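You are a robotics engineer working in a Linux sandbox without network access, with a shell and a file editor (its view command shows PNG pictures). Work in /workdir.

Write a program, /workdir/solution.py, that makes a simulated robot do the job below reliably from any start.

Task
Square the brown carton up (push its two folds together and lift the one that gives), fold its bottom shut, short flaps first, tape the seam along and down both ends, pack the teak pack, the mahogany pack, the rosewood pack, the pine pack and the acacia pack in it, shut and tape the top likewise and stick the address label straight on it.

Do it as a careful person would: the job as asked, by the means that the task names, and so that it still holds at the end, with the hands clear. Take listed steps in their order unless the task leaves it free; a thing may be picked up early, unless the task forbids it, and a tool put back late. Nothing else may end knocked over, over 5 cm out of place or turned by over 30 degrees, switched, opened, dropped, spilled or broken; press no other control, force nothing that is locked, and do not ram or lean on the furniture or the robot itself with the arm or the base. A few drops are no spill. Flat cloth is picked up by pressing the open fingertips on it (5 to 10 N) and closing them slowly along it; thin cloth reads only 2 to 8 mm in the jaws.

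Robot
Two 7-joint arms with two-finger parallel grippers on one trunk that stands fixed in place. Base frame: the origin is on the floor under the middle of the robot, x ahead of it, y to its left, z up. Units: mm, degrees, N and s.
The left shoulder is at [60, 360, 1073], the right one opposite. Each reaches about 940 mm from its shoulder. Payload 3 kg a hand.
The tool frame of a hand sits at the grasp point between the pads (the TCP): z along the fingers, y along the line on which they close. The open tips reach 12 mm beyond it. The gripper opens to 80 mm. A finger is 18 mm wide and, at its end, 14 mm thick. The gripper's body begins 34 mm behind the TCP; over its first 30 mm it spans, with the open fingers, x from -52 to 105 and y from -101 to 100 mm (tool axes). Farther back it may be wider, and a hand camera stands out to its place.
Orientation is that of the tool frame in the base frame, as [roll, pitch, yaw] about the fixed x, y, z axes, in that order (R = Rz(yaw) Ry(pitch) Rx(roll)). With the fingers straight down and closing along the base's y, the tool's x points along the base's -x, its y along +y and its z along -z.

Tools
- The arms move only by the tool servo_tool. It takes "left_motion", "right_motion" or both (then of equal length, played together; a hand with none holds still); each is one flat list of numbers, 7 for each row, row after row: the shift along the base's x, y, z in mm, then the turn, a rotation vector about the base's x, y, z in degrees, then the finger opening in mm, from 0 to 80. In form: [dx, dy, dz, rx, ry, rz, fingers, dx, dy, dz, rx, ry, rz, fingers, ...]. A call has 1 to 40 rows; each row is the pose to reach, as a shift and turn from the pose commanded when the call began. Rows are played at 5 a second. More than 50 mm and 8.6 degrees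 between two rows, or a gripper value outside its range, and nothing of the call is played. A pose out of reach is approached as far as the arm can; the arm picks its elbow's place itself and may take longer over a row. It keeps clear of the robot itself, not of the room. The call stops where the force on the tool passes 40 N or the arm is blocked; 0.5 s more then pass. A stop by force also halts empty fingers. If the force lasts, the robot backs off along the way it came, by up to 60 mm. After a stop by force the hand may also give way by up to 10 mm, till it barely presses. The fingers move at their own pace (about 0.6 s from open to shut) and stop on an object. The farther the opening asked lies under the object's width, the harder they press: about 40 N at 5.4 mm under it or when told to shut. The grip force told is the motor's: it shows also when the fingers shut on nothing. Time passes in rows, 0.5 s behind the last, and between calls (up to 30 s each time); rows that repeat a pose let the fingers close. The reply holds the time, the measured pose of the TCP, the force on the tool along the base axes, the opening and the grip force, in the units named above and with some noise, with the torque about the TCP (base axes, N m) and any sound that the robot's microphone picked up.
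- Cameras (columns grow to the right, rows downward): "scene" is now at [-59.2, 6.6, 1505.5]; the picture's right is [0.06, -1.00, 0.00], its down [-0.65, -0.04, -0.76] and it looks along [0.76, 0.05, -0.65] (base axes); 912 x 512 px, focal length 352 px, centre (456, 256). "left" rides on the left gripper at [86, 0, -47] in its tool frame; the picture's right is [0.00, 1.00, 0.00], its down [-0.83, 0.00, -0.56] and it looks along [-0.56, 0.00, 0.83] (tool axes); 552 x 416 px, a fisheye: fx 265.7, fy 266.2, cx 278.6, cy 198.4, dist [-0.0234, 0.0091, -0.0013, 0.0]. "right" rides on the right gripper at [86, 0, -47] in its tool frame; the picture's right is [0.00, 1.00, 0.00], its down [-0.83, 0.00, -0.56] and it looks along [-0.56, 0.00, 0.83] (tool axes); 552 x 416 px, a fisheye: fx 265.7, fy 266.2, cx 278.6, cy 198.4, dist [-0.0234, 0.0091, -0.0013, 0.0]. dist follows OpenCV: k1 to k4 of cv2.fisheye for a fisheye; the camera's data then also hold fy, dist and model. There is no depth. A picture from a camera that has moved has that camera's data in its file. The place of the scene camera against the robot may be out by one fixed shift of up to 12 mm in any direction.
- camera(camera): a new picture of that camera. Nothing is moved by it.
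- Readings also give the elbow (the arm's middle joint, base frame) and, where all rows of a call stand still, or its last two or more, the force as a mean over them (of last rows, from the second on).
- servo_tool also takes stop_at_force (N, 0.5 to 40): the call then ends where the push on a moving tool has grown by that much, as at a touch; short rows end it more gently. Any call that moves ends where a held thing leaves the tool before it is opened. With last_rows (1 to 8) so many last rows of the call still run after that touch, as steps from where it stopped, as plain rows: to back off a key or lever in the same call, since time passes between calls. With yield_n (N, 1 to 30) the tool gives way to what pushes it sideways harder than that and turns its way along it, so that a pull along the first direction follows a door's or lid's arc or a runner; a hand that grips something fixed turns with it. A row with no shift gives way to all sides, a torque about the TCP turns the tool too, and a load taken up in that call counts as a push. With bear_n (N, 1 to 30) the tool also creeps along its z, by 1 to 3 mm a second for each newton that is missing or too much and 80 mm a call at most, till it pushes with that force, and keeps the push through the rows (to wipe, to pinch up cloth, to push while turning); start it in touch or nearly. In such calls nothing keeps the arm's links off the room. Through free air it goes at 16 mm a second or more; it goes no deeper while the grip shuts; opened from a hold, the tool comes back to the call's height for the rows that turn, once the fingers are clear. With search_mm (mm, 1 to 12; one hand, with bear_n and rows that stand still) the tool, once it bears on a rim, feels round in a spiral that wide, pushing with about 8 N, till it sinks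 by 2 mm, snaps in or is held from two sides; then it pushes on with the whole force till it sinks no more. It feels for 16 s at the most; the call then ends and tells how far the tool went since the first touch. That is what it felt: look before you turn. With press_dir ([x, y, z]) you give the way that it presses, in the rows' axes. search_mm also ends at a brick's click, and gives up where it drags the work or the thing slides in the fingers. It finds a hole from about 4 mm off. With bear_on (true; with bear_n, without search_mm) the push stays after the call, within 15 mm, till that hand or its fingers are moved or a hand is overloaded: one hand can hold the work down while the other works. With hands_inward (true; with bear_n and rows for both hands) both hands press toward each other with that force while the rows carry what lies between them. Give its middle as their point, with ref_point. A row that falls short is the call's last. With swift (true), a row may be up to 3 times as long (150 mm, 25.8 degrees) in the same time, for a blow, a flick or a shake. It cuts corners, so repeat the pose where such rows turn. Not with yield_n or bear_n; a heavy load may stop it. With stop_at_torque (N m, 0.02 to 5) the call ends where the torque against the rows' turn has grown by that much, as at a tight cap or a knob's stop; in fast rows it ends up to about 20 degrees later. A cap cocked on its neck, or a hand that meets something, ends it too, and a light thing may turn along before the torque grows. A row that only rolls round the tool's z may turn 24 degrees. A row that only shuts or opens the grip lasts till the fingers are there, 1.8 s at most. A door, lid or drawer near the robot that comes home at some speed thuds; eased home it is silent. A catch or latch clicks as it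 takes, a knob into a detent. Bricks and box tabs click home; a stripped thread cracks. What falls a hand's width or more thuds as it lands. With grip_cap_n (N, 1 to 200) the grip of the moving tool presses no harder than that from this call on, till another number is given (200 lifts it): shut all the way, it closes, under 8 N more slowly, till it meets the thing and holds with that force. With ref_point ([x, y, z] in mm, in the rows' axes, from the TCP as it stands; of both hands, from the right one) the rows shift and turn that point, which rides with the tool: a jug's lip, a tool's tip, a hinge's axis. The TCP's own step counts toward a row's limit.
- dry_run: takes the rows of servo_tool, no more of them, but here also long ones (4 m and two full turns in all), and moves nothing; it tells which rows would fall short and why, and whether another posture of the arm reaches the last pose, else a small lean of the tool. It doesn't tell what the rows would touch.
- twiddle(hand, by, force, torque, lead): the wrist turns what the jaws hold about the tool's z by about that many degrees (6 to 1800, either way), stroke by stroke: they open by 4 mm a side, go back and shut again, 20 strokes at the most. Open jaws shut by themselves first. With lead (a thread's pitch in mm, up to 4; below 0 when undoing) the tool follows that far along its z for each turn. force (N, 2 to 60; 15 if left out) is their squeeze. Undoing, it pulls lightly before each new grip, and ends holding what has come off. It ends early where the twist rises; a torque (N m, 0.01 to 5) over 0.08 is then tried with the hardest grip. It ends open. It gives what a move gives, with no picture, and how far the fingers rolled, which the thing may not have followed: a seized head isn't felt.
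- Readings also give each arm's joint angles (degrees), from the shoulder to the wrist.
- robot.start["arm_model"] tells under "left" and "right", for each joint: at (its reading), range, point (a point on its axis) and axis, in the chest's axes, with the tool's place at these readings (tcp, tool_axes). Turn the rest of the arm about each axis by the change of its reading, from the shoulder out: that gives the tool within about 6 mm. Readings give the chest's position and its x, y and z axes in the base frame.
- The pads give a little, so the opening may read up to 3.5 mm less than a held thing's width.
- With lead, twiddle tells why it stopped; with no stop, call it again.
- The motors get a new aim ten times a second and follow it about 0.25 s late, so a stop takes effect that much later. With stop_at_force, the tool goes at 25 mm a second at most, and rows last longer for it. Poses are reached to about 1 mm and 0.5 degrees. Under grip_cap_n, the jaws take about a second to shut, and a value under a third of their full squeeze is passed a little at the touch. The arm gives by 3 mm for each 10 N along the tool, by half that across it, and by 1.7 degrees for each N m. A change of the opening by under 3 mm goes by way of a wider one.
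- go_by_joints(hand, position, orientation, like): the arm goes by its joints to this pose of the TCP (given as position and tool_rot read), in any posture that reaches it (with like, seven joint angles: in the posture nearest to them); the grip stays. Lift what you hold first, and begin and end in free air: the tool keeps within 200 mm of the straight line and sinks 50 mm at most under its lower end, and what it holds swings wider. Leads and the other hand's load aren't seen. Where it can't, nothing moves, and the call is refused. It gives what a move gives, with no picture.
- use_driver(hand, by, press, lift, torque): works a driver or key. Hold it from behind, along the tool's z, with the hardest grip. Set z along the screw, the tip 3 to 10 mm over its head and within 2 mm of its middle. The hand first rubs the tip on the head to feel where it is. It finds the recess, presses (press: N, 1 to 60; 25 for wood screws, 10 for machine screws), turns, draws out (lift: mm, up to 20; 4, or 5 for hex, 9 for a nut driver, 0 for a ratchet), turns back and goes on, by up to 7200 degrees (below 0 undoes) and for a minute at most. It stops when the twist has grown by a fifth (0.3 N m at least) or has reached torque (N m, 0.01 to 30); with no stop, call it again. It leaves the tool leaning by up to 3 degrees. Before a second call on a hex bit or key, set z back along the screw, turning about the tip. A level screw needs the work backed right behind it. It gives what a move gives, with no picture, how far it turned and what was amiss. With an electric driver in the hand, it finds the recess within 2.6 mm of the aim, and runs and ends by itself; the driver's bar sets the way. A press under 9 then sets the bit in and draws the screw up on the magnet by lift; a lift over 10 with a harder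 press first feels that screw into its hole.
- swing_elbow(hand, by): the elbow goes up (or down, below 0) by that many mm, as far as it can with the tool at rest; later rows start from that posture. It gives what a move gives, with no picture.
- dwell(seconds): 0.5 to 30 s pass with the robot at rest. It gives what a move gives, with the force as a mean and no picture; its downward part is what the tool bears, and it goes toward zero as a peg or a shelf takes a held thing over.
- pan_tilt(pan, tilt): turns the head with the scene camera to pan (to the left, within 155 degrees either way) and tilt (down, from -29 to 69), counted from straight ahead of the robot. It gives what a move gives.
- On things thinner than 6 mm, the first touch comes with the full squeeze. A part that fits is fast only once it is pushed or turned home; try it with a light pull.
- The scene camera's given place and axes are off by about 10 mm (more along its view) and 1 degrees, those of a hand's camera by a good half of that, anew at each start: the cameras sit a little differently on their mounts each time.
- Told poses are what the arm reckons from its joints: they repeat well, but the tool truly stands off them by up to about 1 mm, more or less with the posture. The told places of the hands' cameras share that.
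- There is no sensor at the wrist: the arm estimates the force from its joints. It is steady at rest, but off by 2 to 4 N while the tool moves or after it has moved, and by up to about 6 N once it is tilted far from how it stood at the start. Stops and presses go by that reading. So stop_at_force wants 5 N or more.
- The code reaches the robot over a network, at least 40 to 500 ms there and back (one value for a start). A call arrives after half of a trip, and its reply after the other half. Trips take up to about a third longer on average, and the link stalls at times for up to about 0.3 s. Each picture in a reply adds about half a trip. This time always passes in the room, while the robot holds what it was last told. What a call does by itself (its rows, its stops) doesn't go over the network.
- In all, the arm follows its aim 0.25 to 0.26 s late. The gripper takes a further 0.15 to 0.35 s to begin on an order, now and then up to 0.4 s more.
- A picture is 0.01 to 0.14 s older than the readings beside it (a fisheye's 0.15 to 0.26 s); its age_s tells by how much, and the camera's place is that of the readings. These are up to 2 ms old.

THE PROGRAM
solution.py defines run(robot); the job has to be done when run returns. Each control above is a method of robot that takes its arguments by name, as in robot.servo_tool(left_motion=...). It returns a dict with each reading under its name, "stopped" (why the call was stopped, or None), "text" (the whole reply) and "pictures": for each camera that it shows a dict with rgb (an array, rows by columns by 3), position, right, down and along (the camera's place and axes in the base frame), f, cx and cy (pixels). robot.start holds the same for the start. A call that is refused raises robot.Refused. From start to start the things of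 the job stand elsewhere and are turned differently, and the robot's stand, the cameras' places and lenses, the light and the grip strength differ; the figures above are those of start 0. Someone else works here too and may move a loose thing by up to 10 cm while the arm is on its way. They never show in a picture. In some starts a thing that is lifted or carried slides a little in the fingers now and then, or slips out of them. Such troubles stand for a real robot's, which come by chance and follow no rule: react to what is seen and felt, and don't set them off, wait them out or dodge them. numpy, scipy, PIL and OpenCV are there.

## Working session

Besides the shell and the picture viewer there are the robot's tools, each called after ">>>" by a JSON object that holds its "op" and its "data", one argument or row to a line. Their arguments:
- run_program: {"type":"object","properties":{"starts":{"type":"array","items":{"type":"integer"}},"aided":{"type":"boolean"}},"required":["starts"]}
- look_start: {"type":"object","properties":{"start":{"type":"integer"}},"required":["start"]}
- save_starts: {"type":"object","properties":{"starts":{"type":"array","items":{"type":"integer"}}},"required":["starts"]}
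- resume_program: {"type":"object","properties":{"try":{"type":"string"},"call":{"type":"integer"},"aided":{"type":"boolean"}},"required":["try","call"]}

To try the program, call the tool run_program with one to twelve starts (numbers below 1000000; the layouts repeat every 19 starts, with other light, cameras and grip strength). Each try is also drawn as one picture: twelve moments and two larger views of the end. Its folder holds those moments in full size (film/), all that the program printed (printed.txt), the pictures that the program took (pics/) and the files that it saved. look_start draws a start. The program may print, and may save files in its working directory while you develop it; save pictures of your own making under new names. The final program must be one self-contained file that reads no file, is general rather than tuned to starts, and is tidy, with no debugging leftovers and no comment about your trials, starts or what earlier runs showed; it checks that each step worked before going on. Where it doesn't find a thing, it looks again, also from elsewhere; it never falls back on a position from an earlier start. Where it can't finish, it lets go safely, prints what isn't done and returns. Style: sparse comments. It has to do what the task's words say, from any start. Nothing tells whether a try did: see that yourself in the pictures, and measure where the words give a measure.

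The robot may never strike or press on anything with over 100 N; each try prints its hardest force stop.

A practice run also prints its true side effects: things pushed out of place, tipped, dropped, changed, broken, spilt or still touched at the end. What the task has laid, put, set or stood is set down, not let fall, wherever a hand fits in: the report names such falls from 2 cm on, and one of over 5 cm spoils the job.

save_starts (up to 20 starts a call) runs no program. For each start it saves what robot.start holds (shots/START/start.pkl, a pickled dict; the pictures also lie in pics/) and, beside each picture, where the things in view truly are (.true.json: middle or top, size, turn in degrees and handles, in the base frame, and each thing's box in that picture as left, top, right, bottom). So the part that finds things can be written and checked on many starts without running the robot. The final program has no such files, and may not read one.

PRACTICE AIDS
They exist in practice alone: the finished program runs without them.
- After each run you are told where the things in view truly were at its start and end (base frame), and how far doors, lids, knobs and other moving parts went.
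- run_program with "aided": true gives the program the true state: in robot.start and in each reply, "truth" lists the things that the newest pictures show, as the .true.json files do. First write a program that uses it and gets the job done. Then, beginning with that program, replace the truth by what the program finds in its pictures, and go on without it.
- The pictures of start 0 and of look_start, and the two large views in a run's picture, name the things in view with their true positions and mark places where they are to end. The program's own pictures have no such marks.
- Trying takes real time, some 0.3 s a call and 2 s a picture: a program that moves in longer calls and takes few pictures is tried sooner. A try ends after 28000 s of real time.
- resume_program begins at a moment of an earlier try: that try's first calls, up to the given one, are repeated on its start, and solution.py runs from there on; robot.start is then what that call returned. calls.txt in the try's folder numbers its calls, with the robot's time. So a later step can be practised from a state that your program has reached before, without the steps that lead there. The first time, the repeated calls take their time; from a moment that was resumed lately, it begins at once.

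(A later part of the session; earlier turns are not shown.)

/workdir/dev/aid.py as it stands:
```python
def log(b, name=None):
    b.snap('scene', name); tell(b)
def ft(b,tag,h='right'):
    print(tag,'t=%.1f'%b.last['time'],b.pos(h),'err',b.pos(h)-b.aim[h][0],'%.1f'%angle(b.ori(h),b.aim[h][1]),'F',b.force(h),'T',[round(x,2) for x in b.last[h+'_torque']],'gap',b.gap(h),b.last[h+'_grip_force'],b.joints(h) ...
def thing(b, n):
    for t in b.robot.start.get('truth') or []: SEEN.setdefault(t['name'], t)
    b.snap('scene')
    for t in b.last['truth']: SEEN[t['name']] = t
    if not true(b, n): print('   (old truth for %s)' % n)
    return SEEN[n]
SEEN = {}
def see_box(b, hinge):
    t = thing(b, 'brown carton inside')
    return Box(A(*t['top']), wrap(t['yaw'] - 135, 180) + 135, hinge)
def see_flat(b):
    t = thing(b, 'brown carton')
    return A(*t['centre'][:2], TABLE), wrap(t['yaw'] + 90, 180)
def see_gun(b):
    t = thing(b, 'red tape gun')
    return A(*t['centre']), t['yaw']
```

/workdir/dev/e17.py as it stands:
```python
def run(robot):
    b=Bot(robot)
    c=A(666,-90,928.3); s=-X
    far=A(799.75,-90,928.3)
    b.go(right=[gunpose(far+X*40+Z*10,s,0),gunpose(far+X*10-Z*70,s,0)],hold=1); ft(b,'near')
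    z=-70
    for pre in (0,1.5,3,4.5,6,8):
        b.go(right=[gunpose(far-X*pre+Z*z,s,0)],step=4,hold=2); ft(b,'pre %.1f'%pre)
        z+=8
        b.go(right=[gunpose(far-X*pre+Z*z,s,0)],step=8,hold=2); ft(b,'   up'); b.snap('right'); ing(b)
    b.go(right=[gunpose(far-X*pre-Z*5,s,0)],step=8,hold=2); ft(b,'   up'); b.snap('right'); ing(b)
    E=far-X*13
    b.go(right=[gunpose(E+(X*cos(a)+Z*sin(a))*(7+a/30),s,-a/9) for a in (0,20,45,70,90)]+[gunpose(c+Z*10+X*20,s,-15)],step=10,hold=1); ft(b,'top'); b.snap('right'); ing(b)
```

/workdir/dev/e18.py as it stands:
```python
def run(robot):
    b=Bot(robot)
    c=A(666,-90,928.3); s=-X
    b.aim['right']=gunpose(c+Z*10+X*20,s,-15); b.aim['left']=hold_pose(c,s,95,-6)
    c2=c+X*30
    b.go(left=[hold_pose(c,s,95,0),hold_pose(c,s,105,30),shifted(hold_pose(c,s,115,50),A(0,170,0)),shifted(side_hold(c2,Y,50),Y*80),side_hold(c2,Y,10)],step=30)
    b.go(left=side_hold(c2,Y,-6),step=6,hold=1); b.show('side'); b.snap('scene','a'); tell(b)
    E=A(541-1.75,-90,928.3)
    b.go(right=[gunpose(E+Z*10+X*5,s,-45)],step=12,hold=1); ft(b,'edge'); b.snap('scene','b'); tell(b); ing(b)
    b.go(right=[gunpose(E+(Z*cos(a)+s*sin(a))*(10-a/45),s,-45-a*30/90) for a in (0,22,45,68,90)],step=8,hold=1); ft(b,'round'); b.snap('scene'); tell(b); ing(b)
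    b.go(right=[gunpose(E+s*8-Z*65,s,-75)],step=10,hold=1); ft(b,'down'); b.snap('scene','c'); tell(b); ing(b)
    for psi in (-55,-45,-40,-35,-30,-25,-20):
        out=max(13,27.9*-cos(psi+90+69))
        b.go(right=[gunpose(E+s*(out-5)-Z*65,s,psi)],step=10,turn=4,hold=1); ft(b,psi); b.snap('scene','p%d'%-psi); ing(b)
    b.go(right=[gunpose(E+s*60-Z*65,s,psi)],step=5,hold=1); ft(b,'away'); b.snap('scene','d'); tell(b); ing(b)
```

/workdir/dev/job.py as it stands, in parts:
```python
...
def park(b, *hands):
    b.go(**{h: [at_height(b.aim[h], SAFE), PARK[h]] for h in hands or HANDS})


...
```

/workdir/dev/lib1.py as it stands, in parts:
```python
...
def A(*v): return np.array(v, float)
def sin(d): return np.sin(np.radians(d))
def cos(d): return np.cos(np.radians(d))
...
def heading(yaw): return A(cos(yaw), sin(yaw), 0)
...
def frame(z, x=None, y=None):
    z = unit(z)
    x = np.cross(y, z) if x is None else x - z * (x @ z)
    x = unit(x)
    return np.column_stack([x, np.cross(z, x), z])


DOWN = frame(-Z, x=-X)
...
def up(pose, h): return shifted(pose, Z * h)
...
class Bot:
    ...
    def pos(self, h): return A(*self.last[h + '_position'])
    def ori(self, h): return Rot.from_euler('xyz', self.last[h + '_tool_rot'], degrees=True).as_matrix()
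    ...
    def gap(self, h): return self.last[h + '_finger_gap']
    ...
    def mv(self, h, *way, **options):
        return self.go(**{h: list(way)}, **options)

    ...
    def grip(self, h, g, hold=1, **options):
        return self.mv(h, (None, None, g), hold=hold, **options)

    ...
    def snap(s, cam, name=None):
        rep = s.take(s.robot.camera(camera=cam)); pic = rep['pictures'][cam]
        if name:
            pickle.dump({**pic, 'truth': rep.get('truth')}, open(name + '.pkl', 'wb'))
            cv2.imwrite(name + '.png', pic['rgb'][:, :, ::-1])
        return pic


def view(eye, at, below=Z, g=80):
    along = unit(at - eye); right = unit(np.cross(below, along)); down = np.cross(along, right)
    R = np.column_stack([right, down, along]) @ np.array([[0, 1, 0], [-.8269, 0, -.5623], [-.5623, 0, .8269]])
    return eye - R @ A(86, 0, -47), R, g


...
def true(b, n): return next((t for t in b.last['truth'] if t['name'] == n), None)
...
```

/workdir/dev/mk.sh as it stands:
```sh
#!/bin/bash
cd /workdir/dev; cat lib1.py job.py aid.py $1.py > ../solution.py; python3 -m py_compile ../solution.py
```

View /workdir/runs/039_start6/film.png

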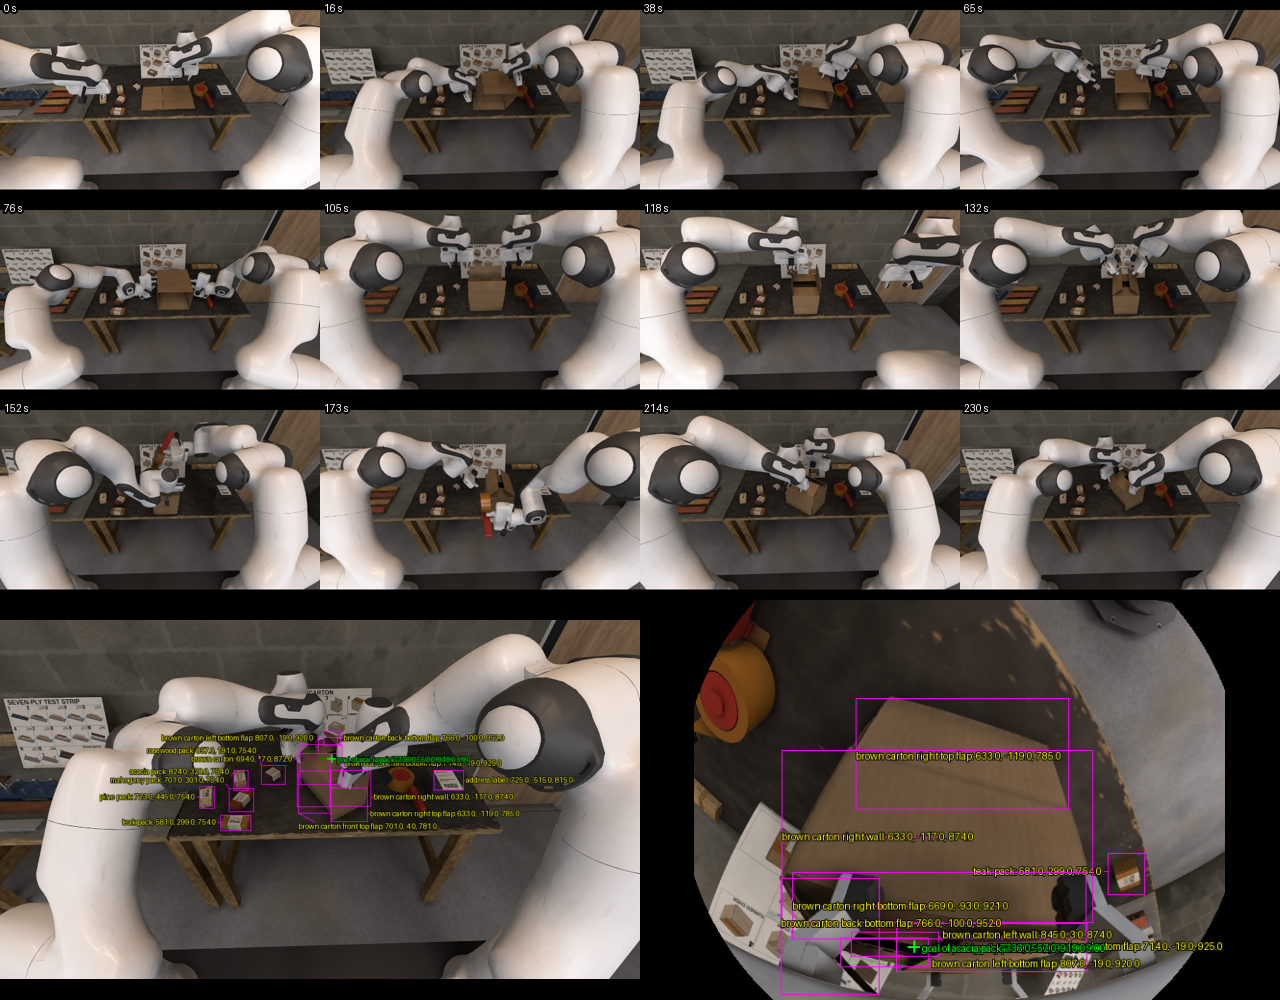

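```bash
cd /workdir/dev; cat gun.py; echo ------; cat e22.py; echo -----; grep -n "gun" ../runs/034*/printed.txt | head; head -c 2500 ../runs/034*/printed.txt; ls ../runs/039_start6/pics | grep png | tr '\n' ' '
```

```text
sin=lambda d: np.sin(np.radians(d)); cos=lambda d: np.cos(np.radians(d))
lerp=np.interp
def up(p,d): return (p[0]+Z*d,)+tuple(p[1:])
def true(b,n): return next(t for t in b.last['truth'] if t['name']==n)
GU=-38
def gunpose(roller,s,psi):
    u=-Z*cos(psi)+s*sin(psi); w=s*cos(psi)+Z*sin(psi)
    return roller-u*(141-GU)-w*36,frame(np.cross(u,w),x=-u),0
def ft(b,tag,h='right'):
    print(tag,'t=%.1f'%b.last['time'],b.pos(h),'err',b.pos(h)-b.p[h],'%.1f'%angle(b.ori(h),b.R[h]),'F',b.force(h),'T',[round(x,2) for x in b.last[h+'_torque']],'gap',b.gap(h),b.last[h+'_grip_force'],b.joints(h).round().astype(int))
    t=[l for l in b.last['text'].split('\n') if 'sound' in l or 'hear' in l]
    if t: print('   ',t)
def ing(b):
    for t in b.last.get('truth') or []:
        if 'gun' in t['name']:
            print('   gun in tool', (A(*t['centre'])-b.pos('right'))@b.ori('right'), 'handle',(A(*t['handles'][0])-b.pos('right'))@b.ori('right'), t['yaw'],t['tilt'])
        elif 'tape' in t['name'] or 'strip' in t['name']: print('   ',t)
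------
def run(robot):
    b=Bot(robot)
    c=A(666,-90,928.3); s=-X
    b.aim['right']=gunpose(c+Z*10+X*20,s,-15); c2=c+X*30;b.aim['left']=side_hold(c2,Y,-6)
    E=A(541-1.75,-90,928.3)
    b.go(right=[gunpose(E+Z*9.5+X*8,s,-10)],step=15,hold=1); ft(b,'edge')
    b.go(right=[gunpose(E+Z*10.5+X*4,s,-10)]+[gunpose(E+(Z*cos(a)+s*sin(a))*(13-0),s,-10-a*70/90) for a in (20,45,70,90)]+[gunpose(E+s*13-Z*10,s,-80)],step=8,hold=1); ft(b,'round')
    for z,o in ((10,9),(20,9),(30,9),(40,9),(50,9),(60,9),(70,9)):
        b.go(right=[gunpose(E+s*o-Z*z,s,-80)],step=10,hold=1); ft(b,'down %d'%z)
    b.snap('scene','c'); tell(b); ing(b)
    for psi in (-60,-52,-47,-44,-41,-38):
        out=max(13,27.9*-cos(psi+90+69))
        b.go(right=[gunpose(E+s*(out-3)-Z*70,s,psi)],step=10,turn=4,hold=1); ft(b,psi)
        if 'snap' in b.last['text']: break
    b.go(right=[gunpose(E+s*60-Z*70,s,psi)],step=8,hold=1); ft(b,'away')
    b.go(right=[gunpose(E+s*60-Y*200,s,-40)]); b.snap('scene','d'); tell(b); ing(b)
-----
11:   gun in tool [-39.2  17.1  -0.8] 0.0 90
20:   gun in tool [-39.3  16.6  -2.4] -1.0 89
edge t=207.3 [ 548.9  -89.8 1123.7] err [0.2 0.2 3.9] 0.8 F [-2.1 -1.8 15.9] T [-0.51, -0.24, -0.27] gap 22.9 22.2 [-57   5  67 131  93  80  36] ['heard: rip, rip']
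round t=215.4 [355.  -89.9 981.1] err [-0.7  0.1 -0.8] 0.6 F [-0.9 -1.6  0.1] T [-0.78, 0.35, 0.16] gap 22.1 21.9 [-60 -16  75 164 109  99 -56] []
down 10 t=216.5 [357.7 -90.6 980.8] err [-2.  -0.6 -1.1] 0.7 F [-6.9 -1.5 -0.1] T [-0.8, 0.8, -0.11] gap 22.1 22.6 [-61 -15  76 164 108  98 -56] ['heard: rip']
down 20 t=217.6 [357.5 -90.5 970.8] err [-2.2 -0.5 -1.1] 0.6 F [-7.1 -2.   1.2] T [-0.78, 0.55, -0.21] gap 22.1 21.8 [-67 -10  81 163 106  95 -59] ['heard: rip']
down 30 t=218.6 [358.1 -90.1 961.2] err [-1.6 -0.1 -0.7] 0.9 F [-6.6 -0.4  1. ] T [-0.78, 0.64, -0.35] gap 22.1 21.9 [-70   6  82 162 100  80 -63] []
down 40 t=219.7 [357.8 -90.  951.1] err [-1.9  0.  -0.8] 0.7 F [-5.8  1.1  0.5] T [-0.62, 0.45, -0.2] gap 22.1 22.2 [-64  13  76 161  97  75 -66] ['heard: rip']
down 50 t=220.8 [358.7 -90.2 941.3] err [-1.  -0.2 -0.6] 0.9 F [-5.9 -2.3 -2.2] T [-0.44, 0.74, -0.07] gap 22.1 21.8 [-60  18  71 160  96  71 -68] []
down 60 t=221.9 [358.4 -90.2 931.5] err [-1.3 -0.2 -0.4] 0.7 F [-5.3  0.1  0.5] T [-0.62, 0.62, -0.04] gap 22.1 21.6 [-57  21  68 159  95  69 -70] []
down 70 t=223.0 [358.3 -90.3 921.4] err [-1.4 -0.3 -0.5] 0.6 F [-5.5 -0.4  0.3] T [-0.7, 0.57, -0.14] gap 22.1 22.2 [-55  24  64 158  94  67 -71] []
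    T: C [667.0, -3.0, 876.0] yaw -179.0 tilt 90; back B 90; front B 90; front T 1; in [668.0, -90.0, 921.0] -179.0; right B 90
   gun in tool [-39.2  17.1  -0.8] 0.0 90
-60 t=225.6 [389.8 -90.2 976.3] err [-0.9 -0.2 -0.1] 0.4 F [-1.8 -0.7  0.5] T [-0.86, 0.41, -0.07] gap 22.1 21.8 [-68   9  80 157  97  78 -40] []
-52 t=227.2 [408.3 -90.7 994.2] err [-0.2 -0.7 -0.3] 0.5 F [-3.5 -0.6 -0.1] T [-0.63, 0.51, -0.3] gap 22.1 22.2 [-75   0  86 155 100  85 -27] []
-47 t=228.5 [ 419.9  -90.3 1004.1] err [-0.9 -0.3 -0.4] 0.3 F [-2.8  0.8  0.2] T [-0.76, 0.39, -0.16] gap 22.1 21.9 [-59  -1  70 154 100  86 -20] []
-44 t=229.6 [ 428.   -90.1 1009.9] err [-0.6 -0.1 -0.1] 0.3 F [-3.2 -1.   1.7] T [-0.94, 0.36, -0.15] gap 22.1 21.8 [-59   0  70 152 100  85 -16] []
-41 t=230.6 [ 434.7  -89.7 1014.8] err [-1.9  0.3 -0.2] 0.9 F [-11.1  -0.9   3. ] T [-0.84, 0.73, -0.63] gap 22.1 22.3 [-59   0  70 151 100  85 -12] []
-38 t=231.7 [ 440.5  -89.6 1019.2] err [-3.2  0.4 -0.5] 0.9 F [-14.7  -1.9   3.1] T [-0.74, 0.7, -0.7] gap 22.1 21.9 [-59   0  70 150  99  85  -8] []
away t=234.0 [ 394.9  -90.8 1019.4] err [-0.2000_left.png 000_right.png 000_scene.png 002_scene.png 003_scene.png 010_scene.png 014_scene.png 016_scene.png 019_scene.png 023_scene.png 027_scene.png 030_scene.png 031_scene.png 036_scene.png 038_scene.png 042_scene.png 045_scene.png 049_scene.png 053_scene.png 054_scene.png 061_scene.png 062_scene.png 066_scene.png 068_scene.png 070_scene.png 071_scene.png 072_scene.png 079_scene.png 083_scene.png 086_scene.png 089_scene.png 095_scene.png 110_scene.png 111_scene.png 116_scene.png 121_scene.png 
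```

```bash
cd /workdir; grep -n "rest\|GU\|-38\|gun" dev/e17.py dev/e18.py dev/e19.py dev/e20.py | head -30 | cut -c1-230; sed -n 55,75p runs/039_start6/calls.txt; python3 dev/mont.py pics/m.png 2 2.2 0 runs/039_start6/pics/079_scene.png@400,120,700,330 runs/039_start6/pics/083_scene.png@400,60,700,270 runs/039_start6/pics/086_scene.png@330,60,630,270 runs/039_start6/pics/089_scene.png@330,60,630,270; cat dev/mont.py
```

```text
dev/e17.py:5:    b.go(right=[gunpose(far+X*40+Z*10,s,0),gunpose(far+X*10-Z*70,s,0)],hold=1); ft(b,'near')
dev/e17.py:8:        b.go(right=[gunpose(far-X*pre+Z*z,s,0)],step=4,hold=2); ft(b,'pre %.1f'%pre)
dev/e17.py:10:        b.go(right=[gunpose(far-X*pre+Z*z,s,0)],step=8,hold=2); ft(b,'   up'); b.snap('right'); ing(b)
dev/e17.py:11:    b.go(right=[gunpose(far-X*pre-Z*5,s,0)],step=8,hold=2); ft(b,'   up'); b.snap('right'); ing(b)
dev/e17.py:13:    b.go(right=[gunpose(E+(X*cos(a)+Z*sin(a))*(7+a/30),s,-a/9) for a in (0,20,45,70,90)]+[gunpose(c+Z*10+X*20,s,-15)],step=10,hold=1); ft(b,'top'); b.snap('right'); ing(b)
dev/e18.py:4:    b.aim['right']=gunpose(c+Z*10+X*20,s,-15); b.aim['left']=hold_pose(c,s,95,-6)
dev/e18.py:9:    b.go(right=[gunpose(E+Z*10+X*5,s,-45)],step=12,hold=1); ft(b,'edge'); b.snap('scene','b'); tell(b); ing(b)
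dev/e18.py:10:    b.go(right=[gunpose(E+(Z*cos(a)+s*sin(a))*(10-a/45),s,-45-a*30/90) for a in (0,22,45,68,90)],step=8,hold=1); ft(b,'round'); b.snap('scene'); tell(b); ing(b)
dev/e18.py:11:    b.go(right=[gunpose(E+s*8-Z*65,s,-75)],step=10,hold=1); ft(b,'down'); b.snap('scene','c'); tell(b); ing(b)
dev/e18.py:14:        b.go(right=[gunpose(E+s*(out-5)-Z*65,s,psi)],step=10,turn=4,hold=1); ft(b,psi); b.snap('scene','p%d'%-psi); ing(b)
dev/e18.py:15:    b.go(right=[gunpose(E+s*60-Z*65,s,psi)],step=5,hold=1); ft(b,'away'); b.snap('scene','d'); tell(b); ing(b)
dev/e19.py:4:    b.aim['right']=gunpose(c+Z*10+X*20,s,-15); c2=c+X*30;b.aim['left']=side_hold(c2,Y,-6)
dev/e19.py:6:    b.go(right=[gunpose(E+Z*9+X*8,s,-35)],step=15,hold=1); ft(b,'edge')
dev/e19.py:7:    b.go(right=[gunpose(E+Z*11,s,-38),gunpose(E+Z*12+s*10,s,-44),gunpose(E+Z*3+s*17,s,-50),gunpose(E-Z*10+s*16,s,-58)],step=8,hold=1); ft(b,'round'); b.snap('scene'); tell(b); ing(b)
dev/e19.py:8:    b.go(right=[gunpose(E+s*7-Z*12,s,-58)],step=4,hold=1); ft(b,'in')
dev/e19.py:9:    b.go(right=[gunpose(E+s*7-Z*35,s,-58)],step=10,hold=1); ft(b,'down')
dev/e19.py:10:    b.go(right=[gunpose(E+s*7-Z*70,s,-58)],step=10,hold=1); ft(b,'down'); b.snap('scene','c'); tell(b); ing(b)
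dev/e19.py:13:        b.go(right=[gunpose(E+s*(out-6)-Z*70,s,psi)],step=10,turn=4,hold=1); ft(b,psi)
dev/e19.py:15:    b.go(right=[gunpose(E+s*60-Z*70,s,psi)],step=8,hold=1); ft(b,'away')
dev/e19.py:16:    b.go(right=[gunpose(E+s*60-Y*200,s,psi)]); b.snap('scene','d'); tell(b); ing(b)
dev/e20.py:4:    b.aim['right']=gunpose(c+Z*10+X*20,s,-15); c2=c+X*30;b.aim['left']=side_hold(c2,Y,-6)
dev/e20.py:6:    b.go(right=[gunpose(E+Z*9.5+X*8,s,0)],step=15,hold=1); ft(b,'edge')
dev/e20.py:8:        b.go(right=[gunpose(E+(Z*cos(a)+s*sin(a))*(9.5-a/40),s,5-a*63/90)],step=8,hold=1); ft(b,a)
dev/e20.py:10:        b.go(right=[gunpose(E+s*7-Z*z,s,-58)],step=10,hold=1); ft(b,'down %d'%z)
dev/e20.py:14:        b.go(right=[gunpose(E+s*(out-6)-Z*50,s,psi)],step=10,turn=4,hold=1); ft(b,psi)
dev/e20.py:17:        b.go(right=[gunpose(E+s*o-Z*50,s,psi)],step=8,hold=1); ft(b,'away %d'%o)
dev/e20.py:18:    b.go(right=[gunpose(E+s*60-Y*200,s,psi)]); b.snap('scene','d'); tell(b); ing(b)
55 125.6 s camera
56 129.2 s servo_tool
57 129.3 s camera
58 131.8 s servo_tool
59 131.9 s camera
60 132.1 s camera
61 132.2 s camera
62 136.7 s servo_tool
63 137.6 s swing_elbow
64 138.6 s swing_elbow
65 141.0 s servo_tool
66 143.2 s servo_tool
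67 143.3 s camera
68 144.6 s servo_tool
69 151.7 s servo_tool
70 151.8 s camera
71 154.1 s servo_tool
72 157.5 s servo_tool
73 157.6 s camera
74 163.1 s servo_tool
75 164.5 s servo_tool
import sys
from PIL import Image, ImageDraw
# usage: mont.py out cols scale rot files...
out,cols,sc,ro=sys.argv[1],int(sys.argv[2]),float(sys.argv[3]),int(sys.argv[4])
ims=[]
for f in sys.argv[5:]:
    crop=None
    if '@' in f: f,c=f.split('@'); crop=tuple(map(int,c.split(',')))
    im=Image.open(f).convert('RGB')
    if crop: im=im.crop(crop)
    if ro: im=im.rotate(ro,expand=True)
    im=im.resize((int(im.width*sc),int(im.height*sc)),Image.LANCZOS)
    ImageDraw.Draw(im).text((4,4),f.split('/')[-1],fill=(255,255,0)); ims.append(im)
w=max(i.width for i in ims);h=max(i.height for i in ims)
W=Image.new('RGB',(w*cols,h*((len(ims)+cols-1)//cols)))
for k,i in enumerate(ims): W.paste(i,((k%cols)*w,(k//cols)*h))
W.save(out)
```

View /workdir/pics/m.png

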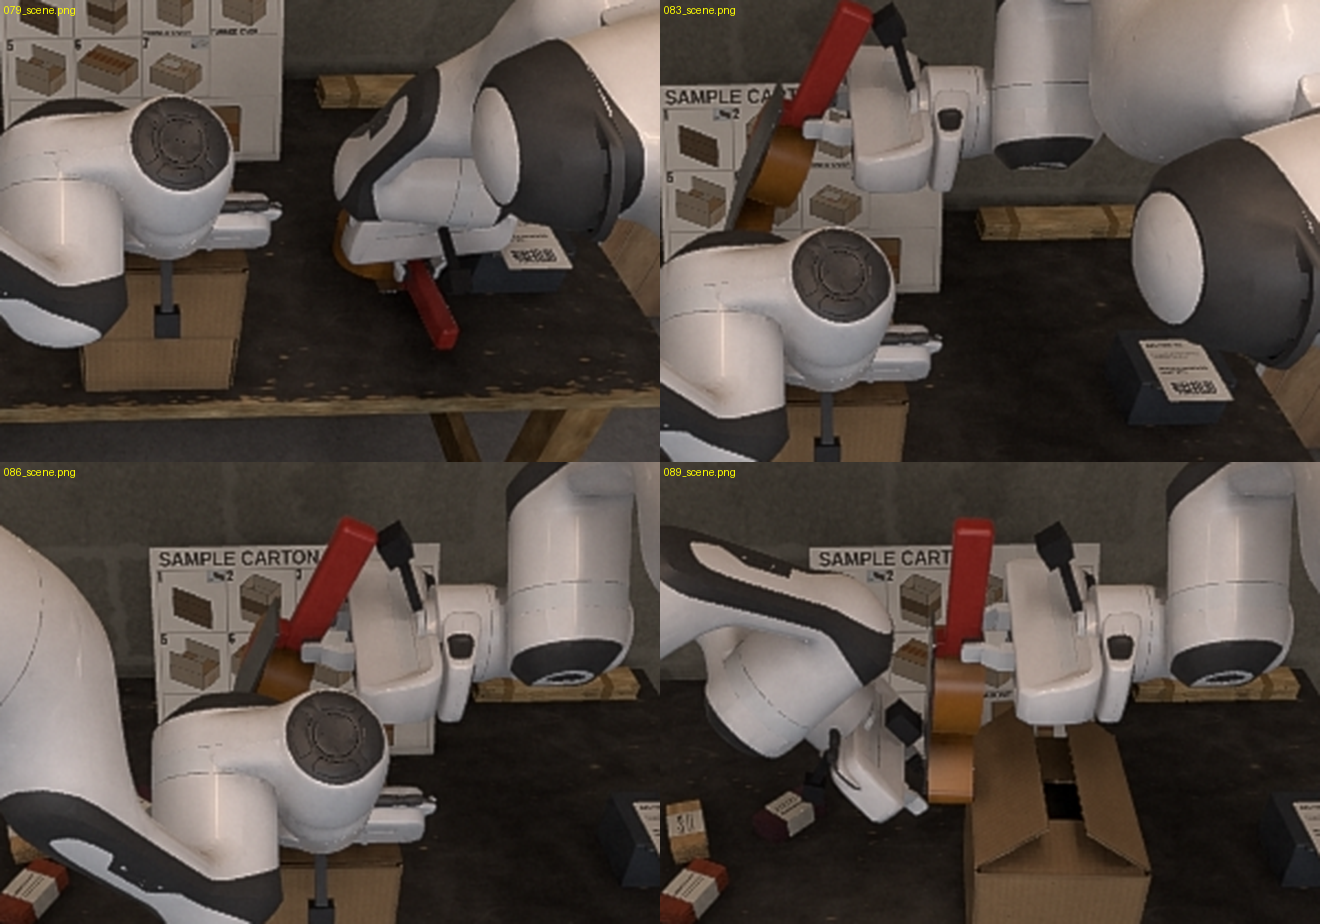

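```bash
cd /workdir/dev
cat > g1.py <<'EOF'
def ing(b,tag):
    b.snap('right'); t=true(b,'red tape gun')
    if not t: b.snap('scene'); t=true(b,'red tape gun')
    if not t: print(tag,'unseen'); return
    print(tag,'in tool',(A(*t['centre'])-b.pos('right'))@b.ori('right'),t['centre'],t['yaw'],t['tilt'],'grip',b.gap('right'),b.last['right_grip_force'],'err',b.pos('right')-b.aim['right'][0])
    return t
def run(robot):
    b=Bot(robot); park(b); o,yaw=see_flat(b)
    b.mv('right',view(A(620,o[1]-400,1050),A(760,o[1]-400,760),-X)[:2] if 0 else (A(680,o[1]-400,1000),DOWN,80))
    b.snap('right','top'); t=true(b,'red tape gun'); print(t, true(b,'address label'))
    g,gy=A(*t['centre']),t['yaw']
    for gu,pitch in ((-38,0),(-31,0),(-60,0),(-38,22)):
        u,w=heading(gy),heading(gy-90)
        R=frame(-Z*cos(pitch)+u*sin(pitch),x=-u)
        rest=(g+u*gu+w*15,R,50)
        b.mv('right',up(rest,70)); b.mv('right',rest,step=15,hold=1); b.grip('right',0,hold=3); ing(b,'%d %d gripped'%(gu,pitch))
        b.mv('right',up(rest,90)[:2],step=10); ing(b,'   lifted')
        b.mv('right',up(rest,180)[:2],up(rest,90)[:2],up(rest,180)[:2],up(rest,90)[:2],hold=10); ing(b,'   shaken'); b.snap('scene','s%d_%d'%(-gu,pitch))
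        b.mv('right',up(rest,1)[:2],step=10,hold=1); b.grip('right',50); b.mv('right',up(rest,90)); t=ing(b,'   back')
        if t: g,gy=A(*t['centre']),t['yaw']
EOF
./mk.sh g1
```

```text
(no output)
```

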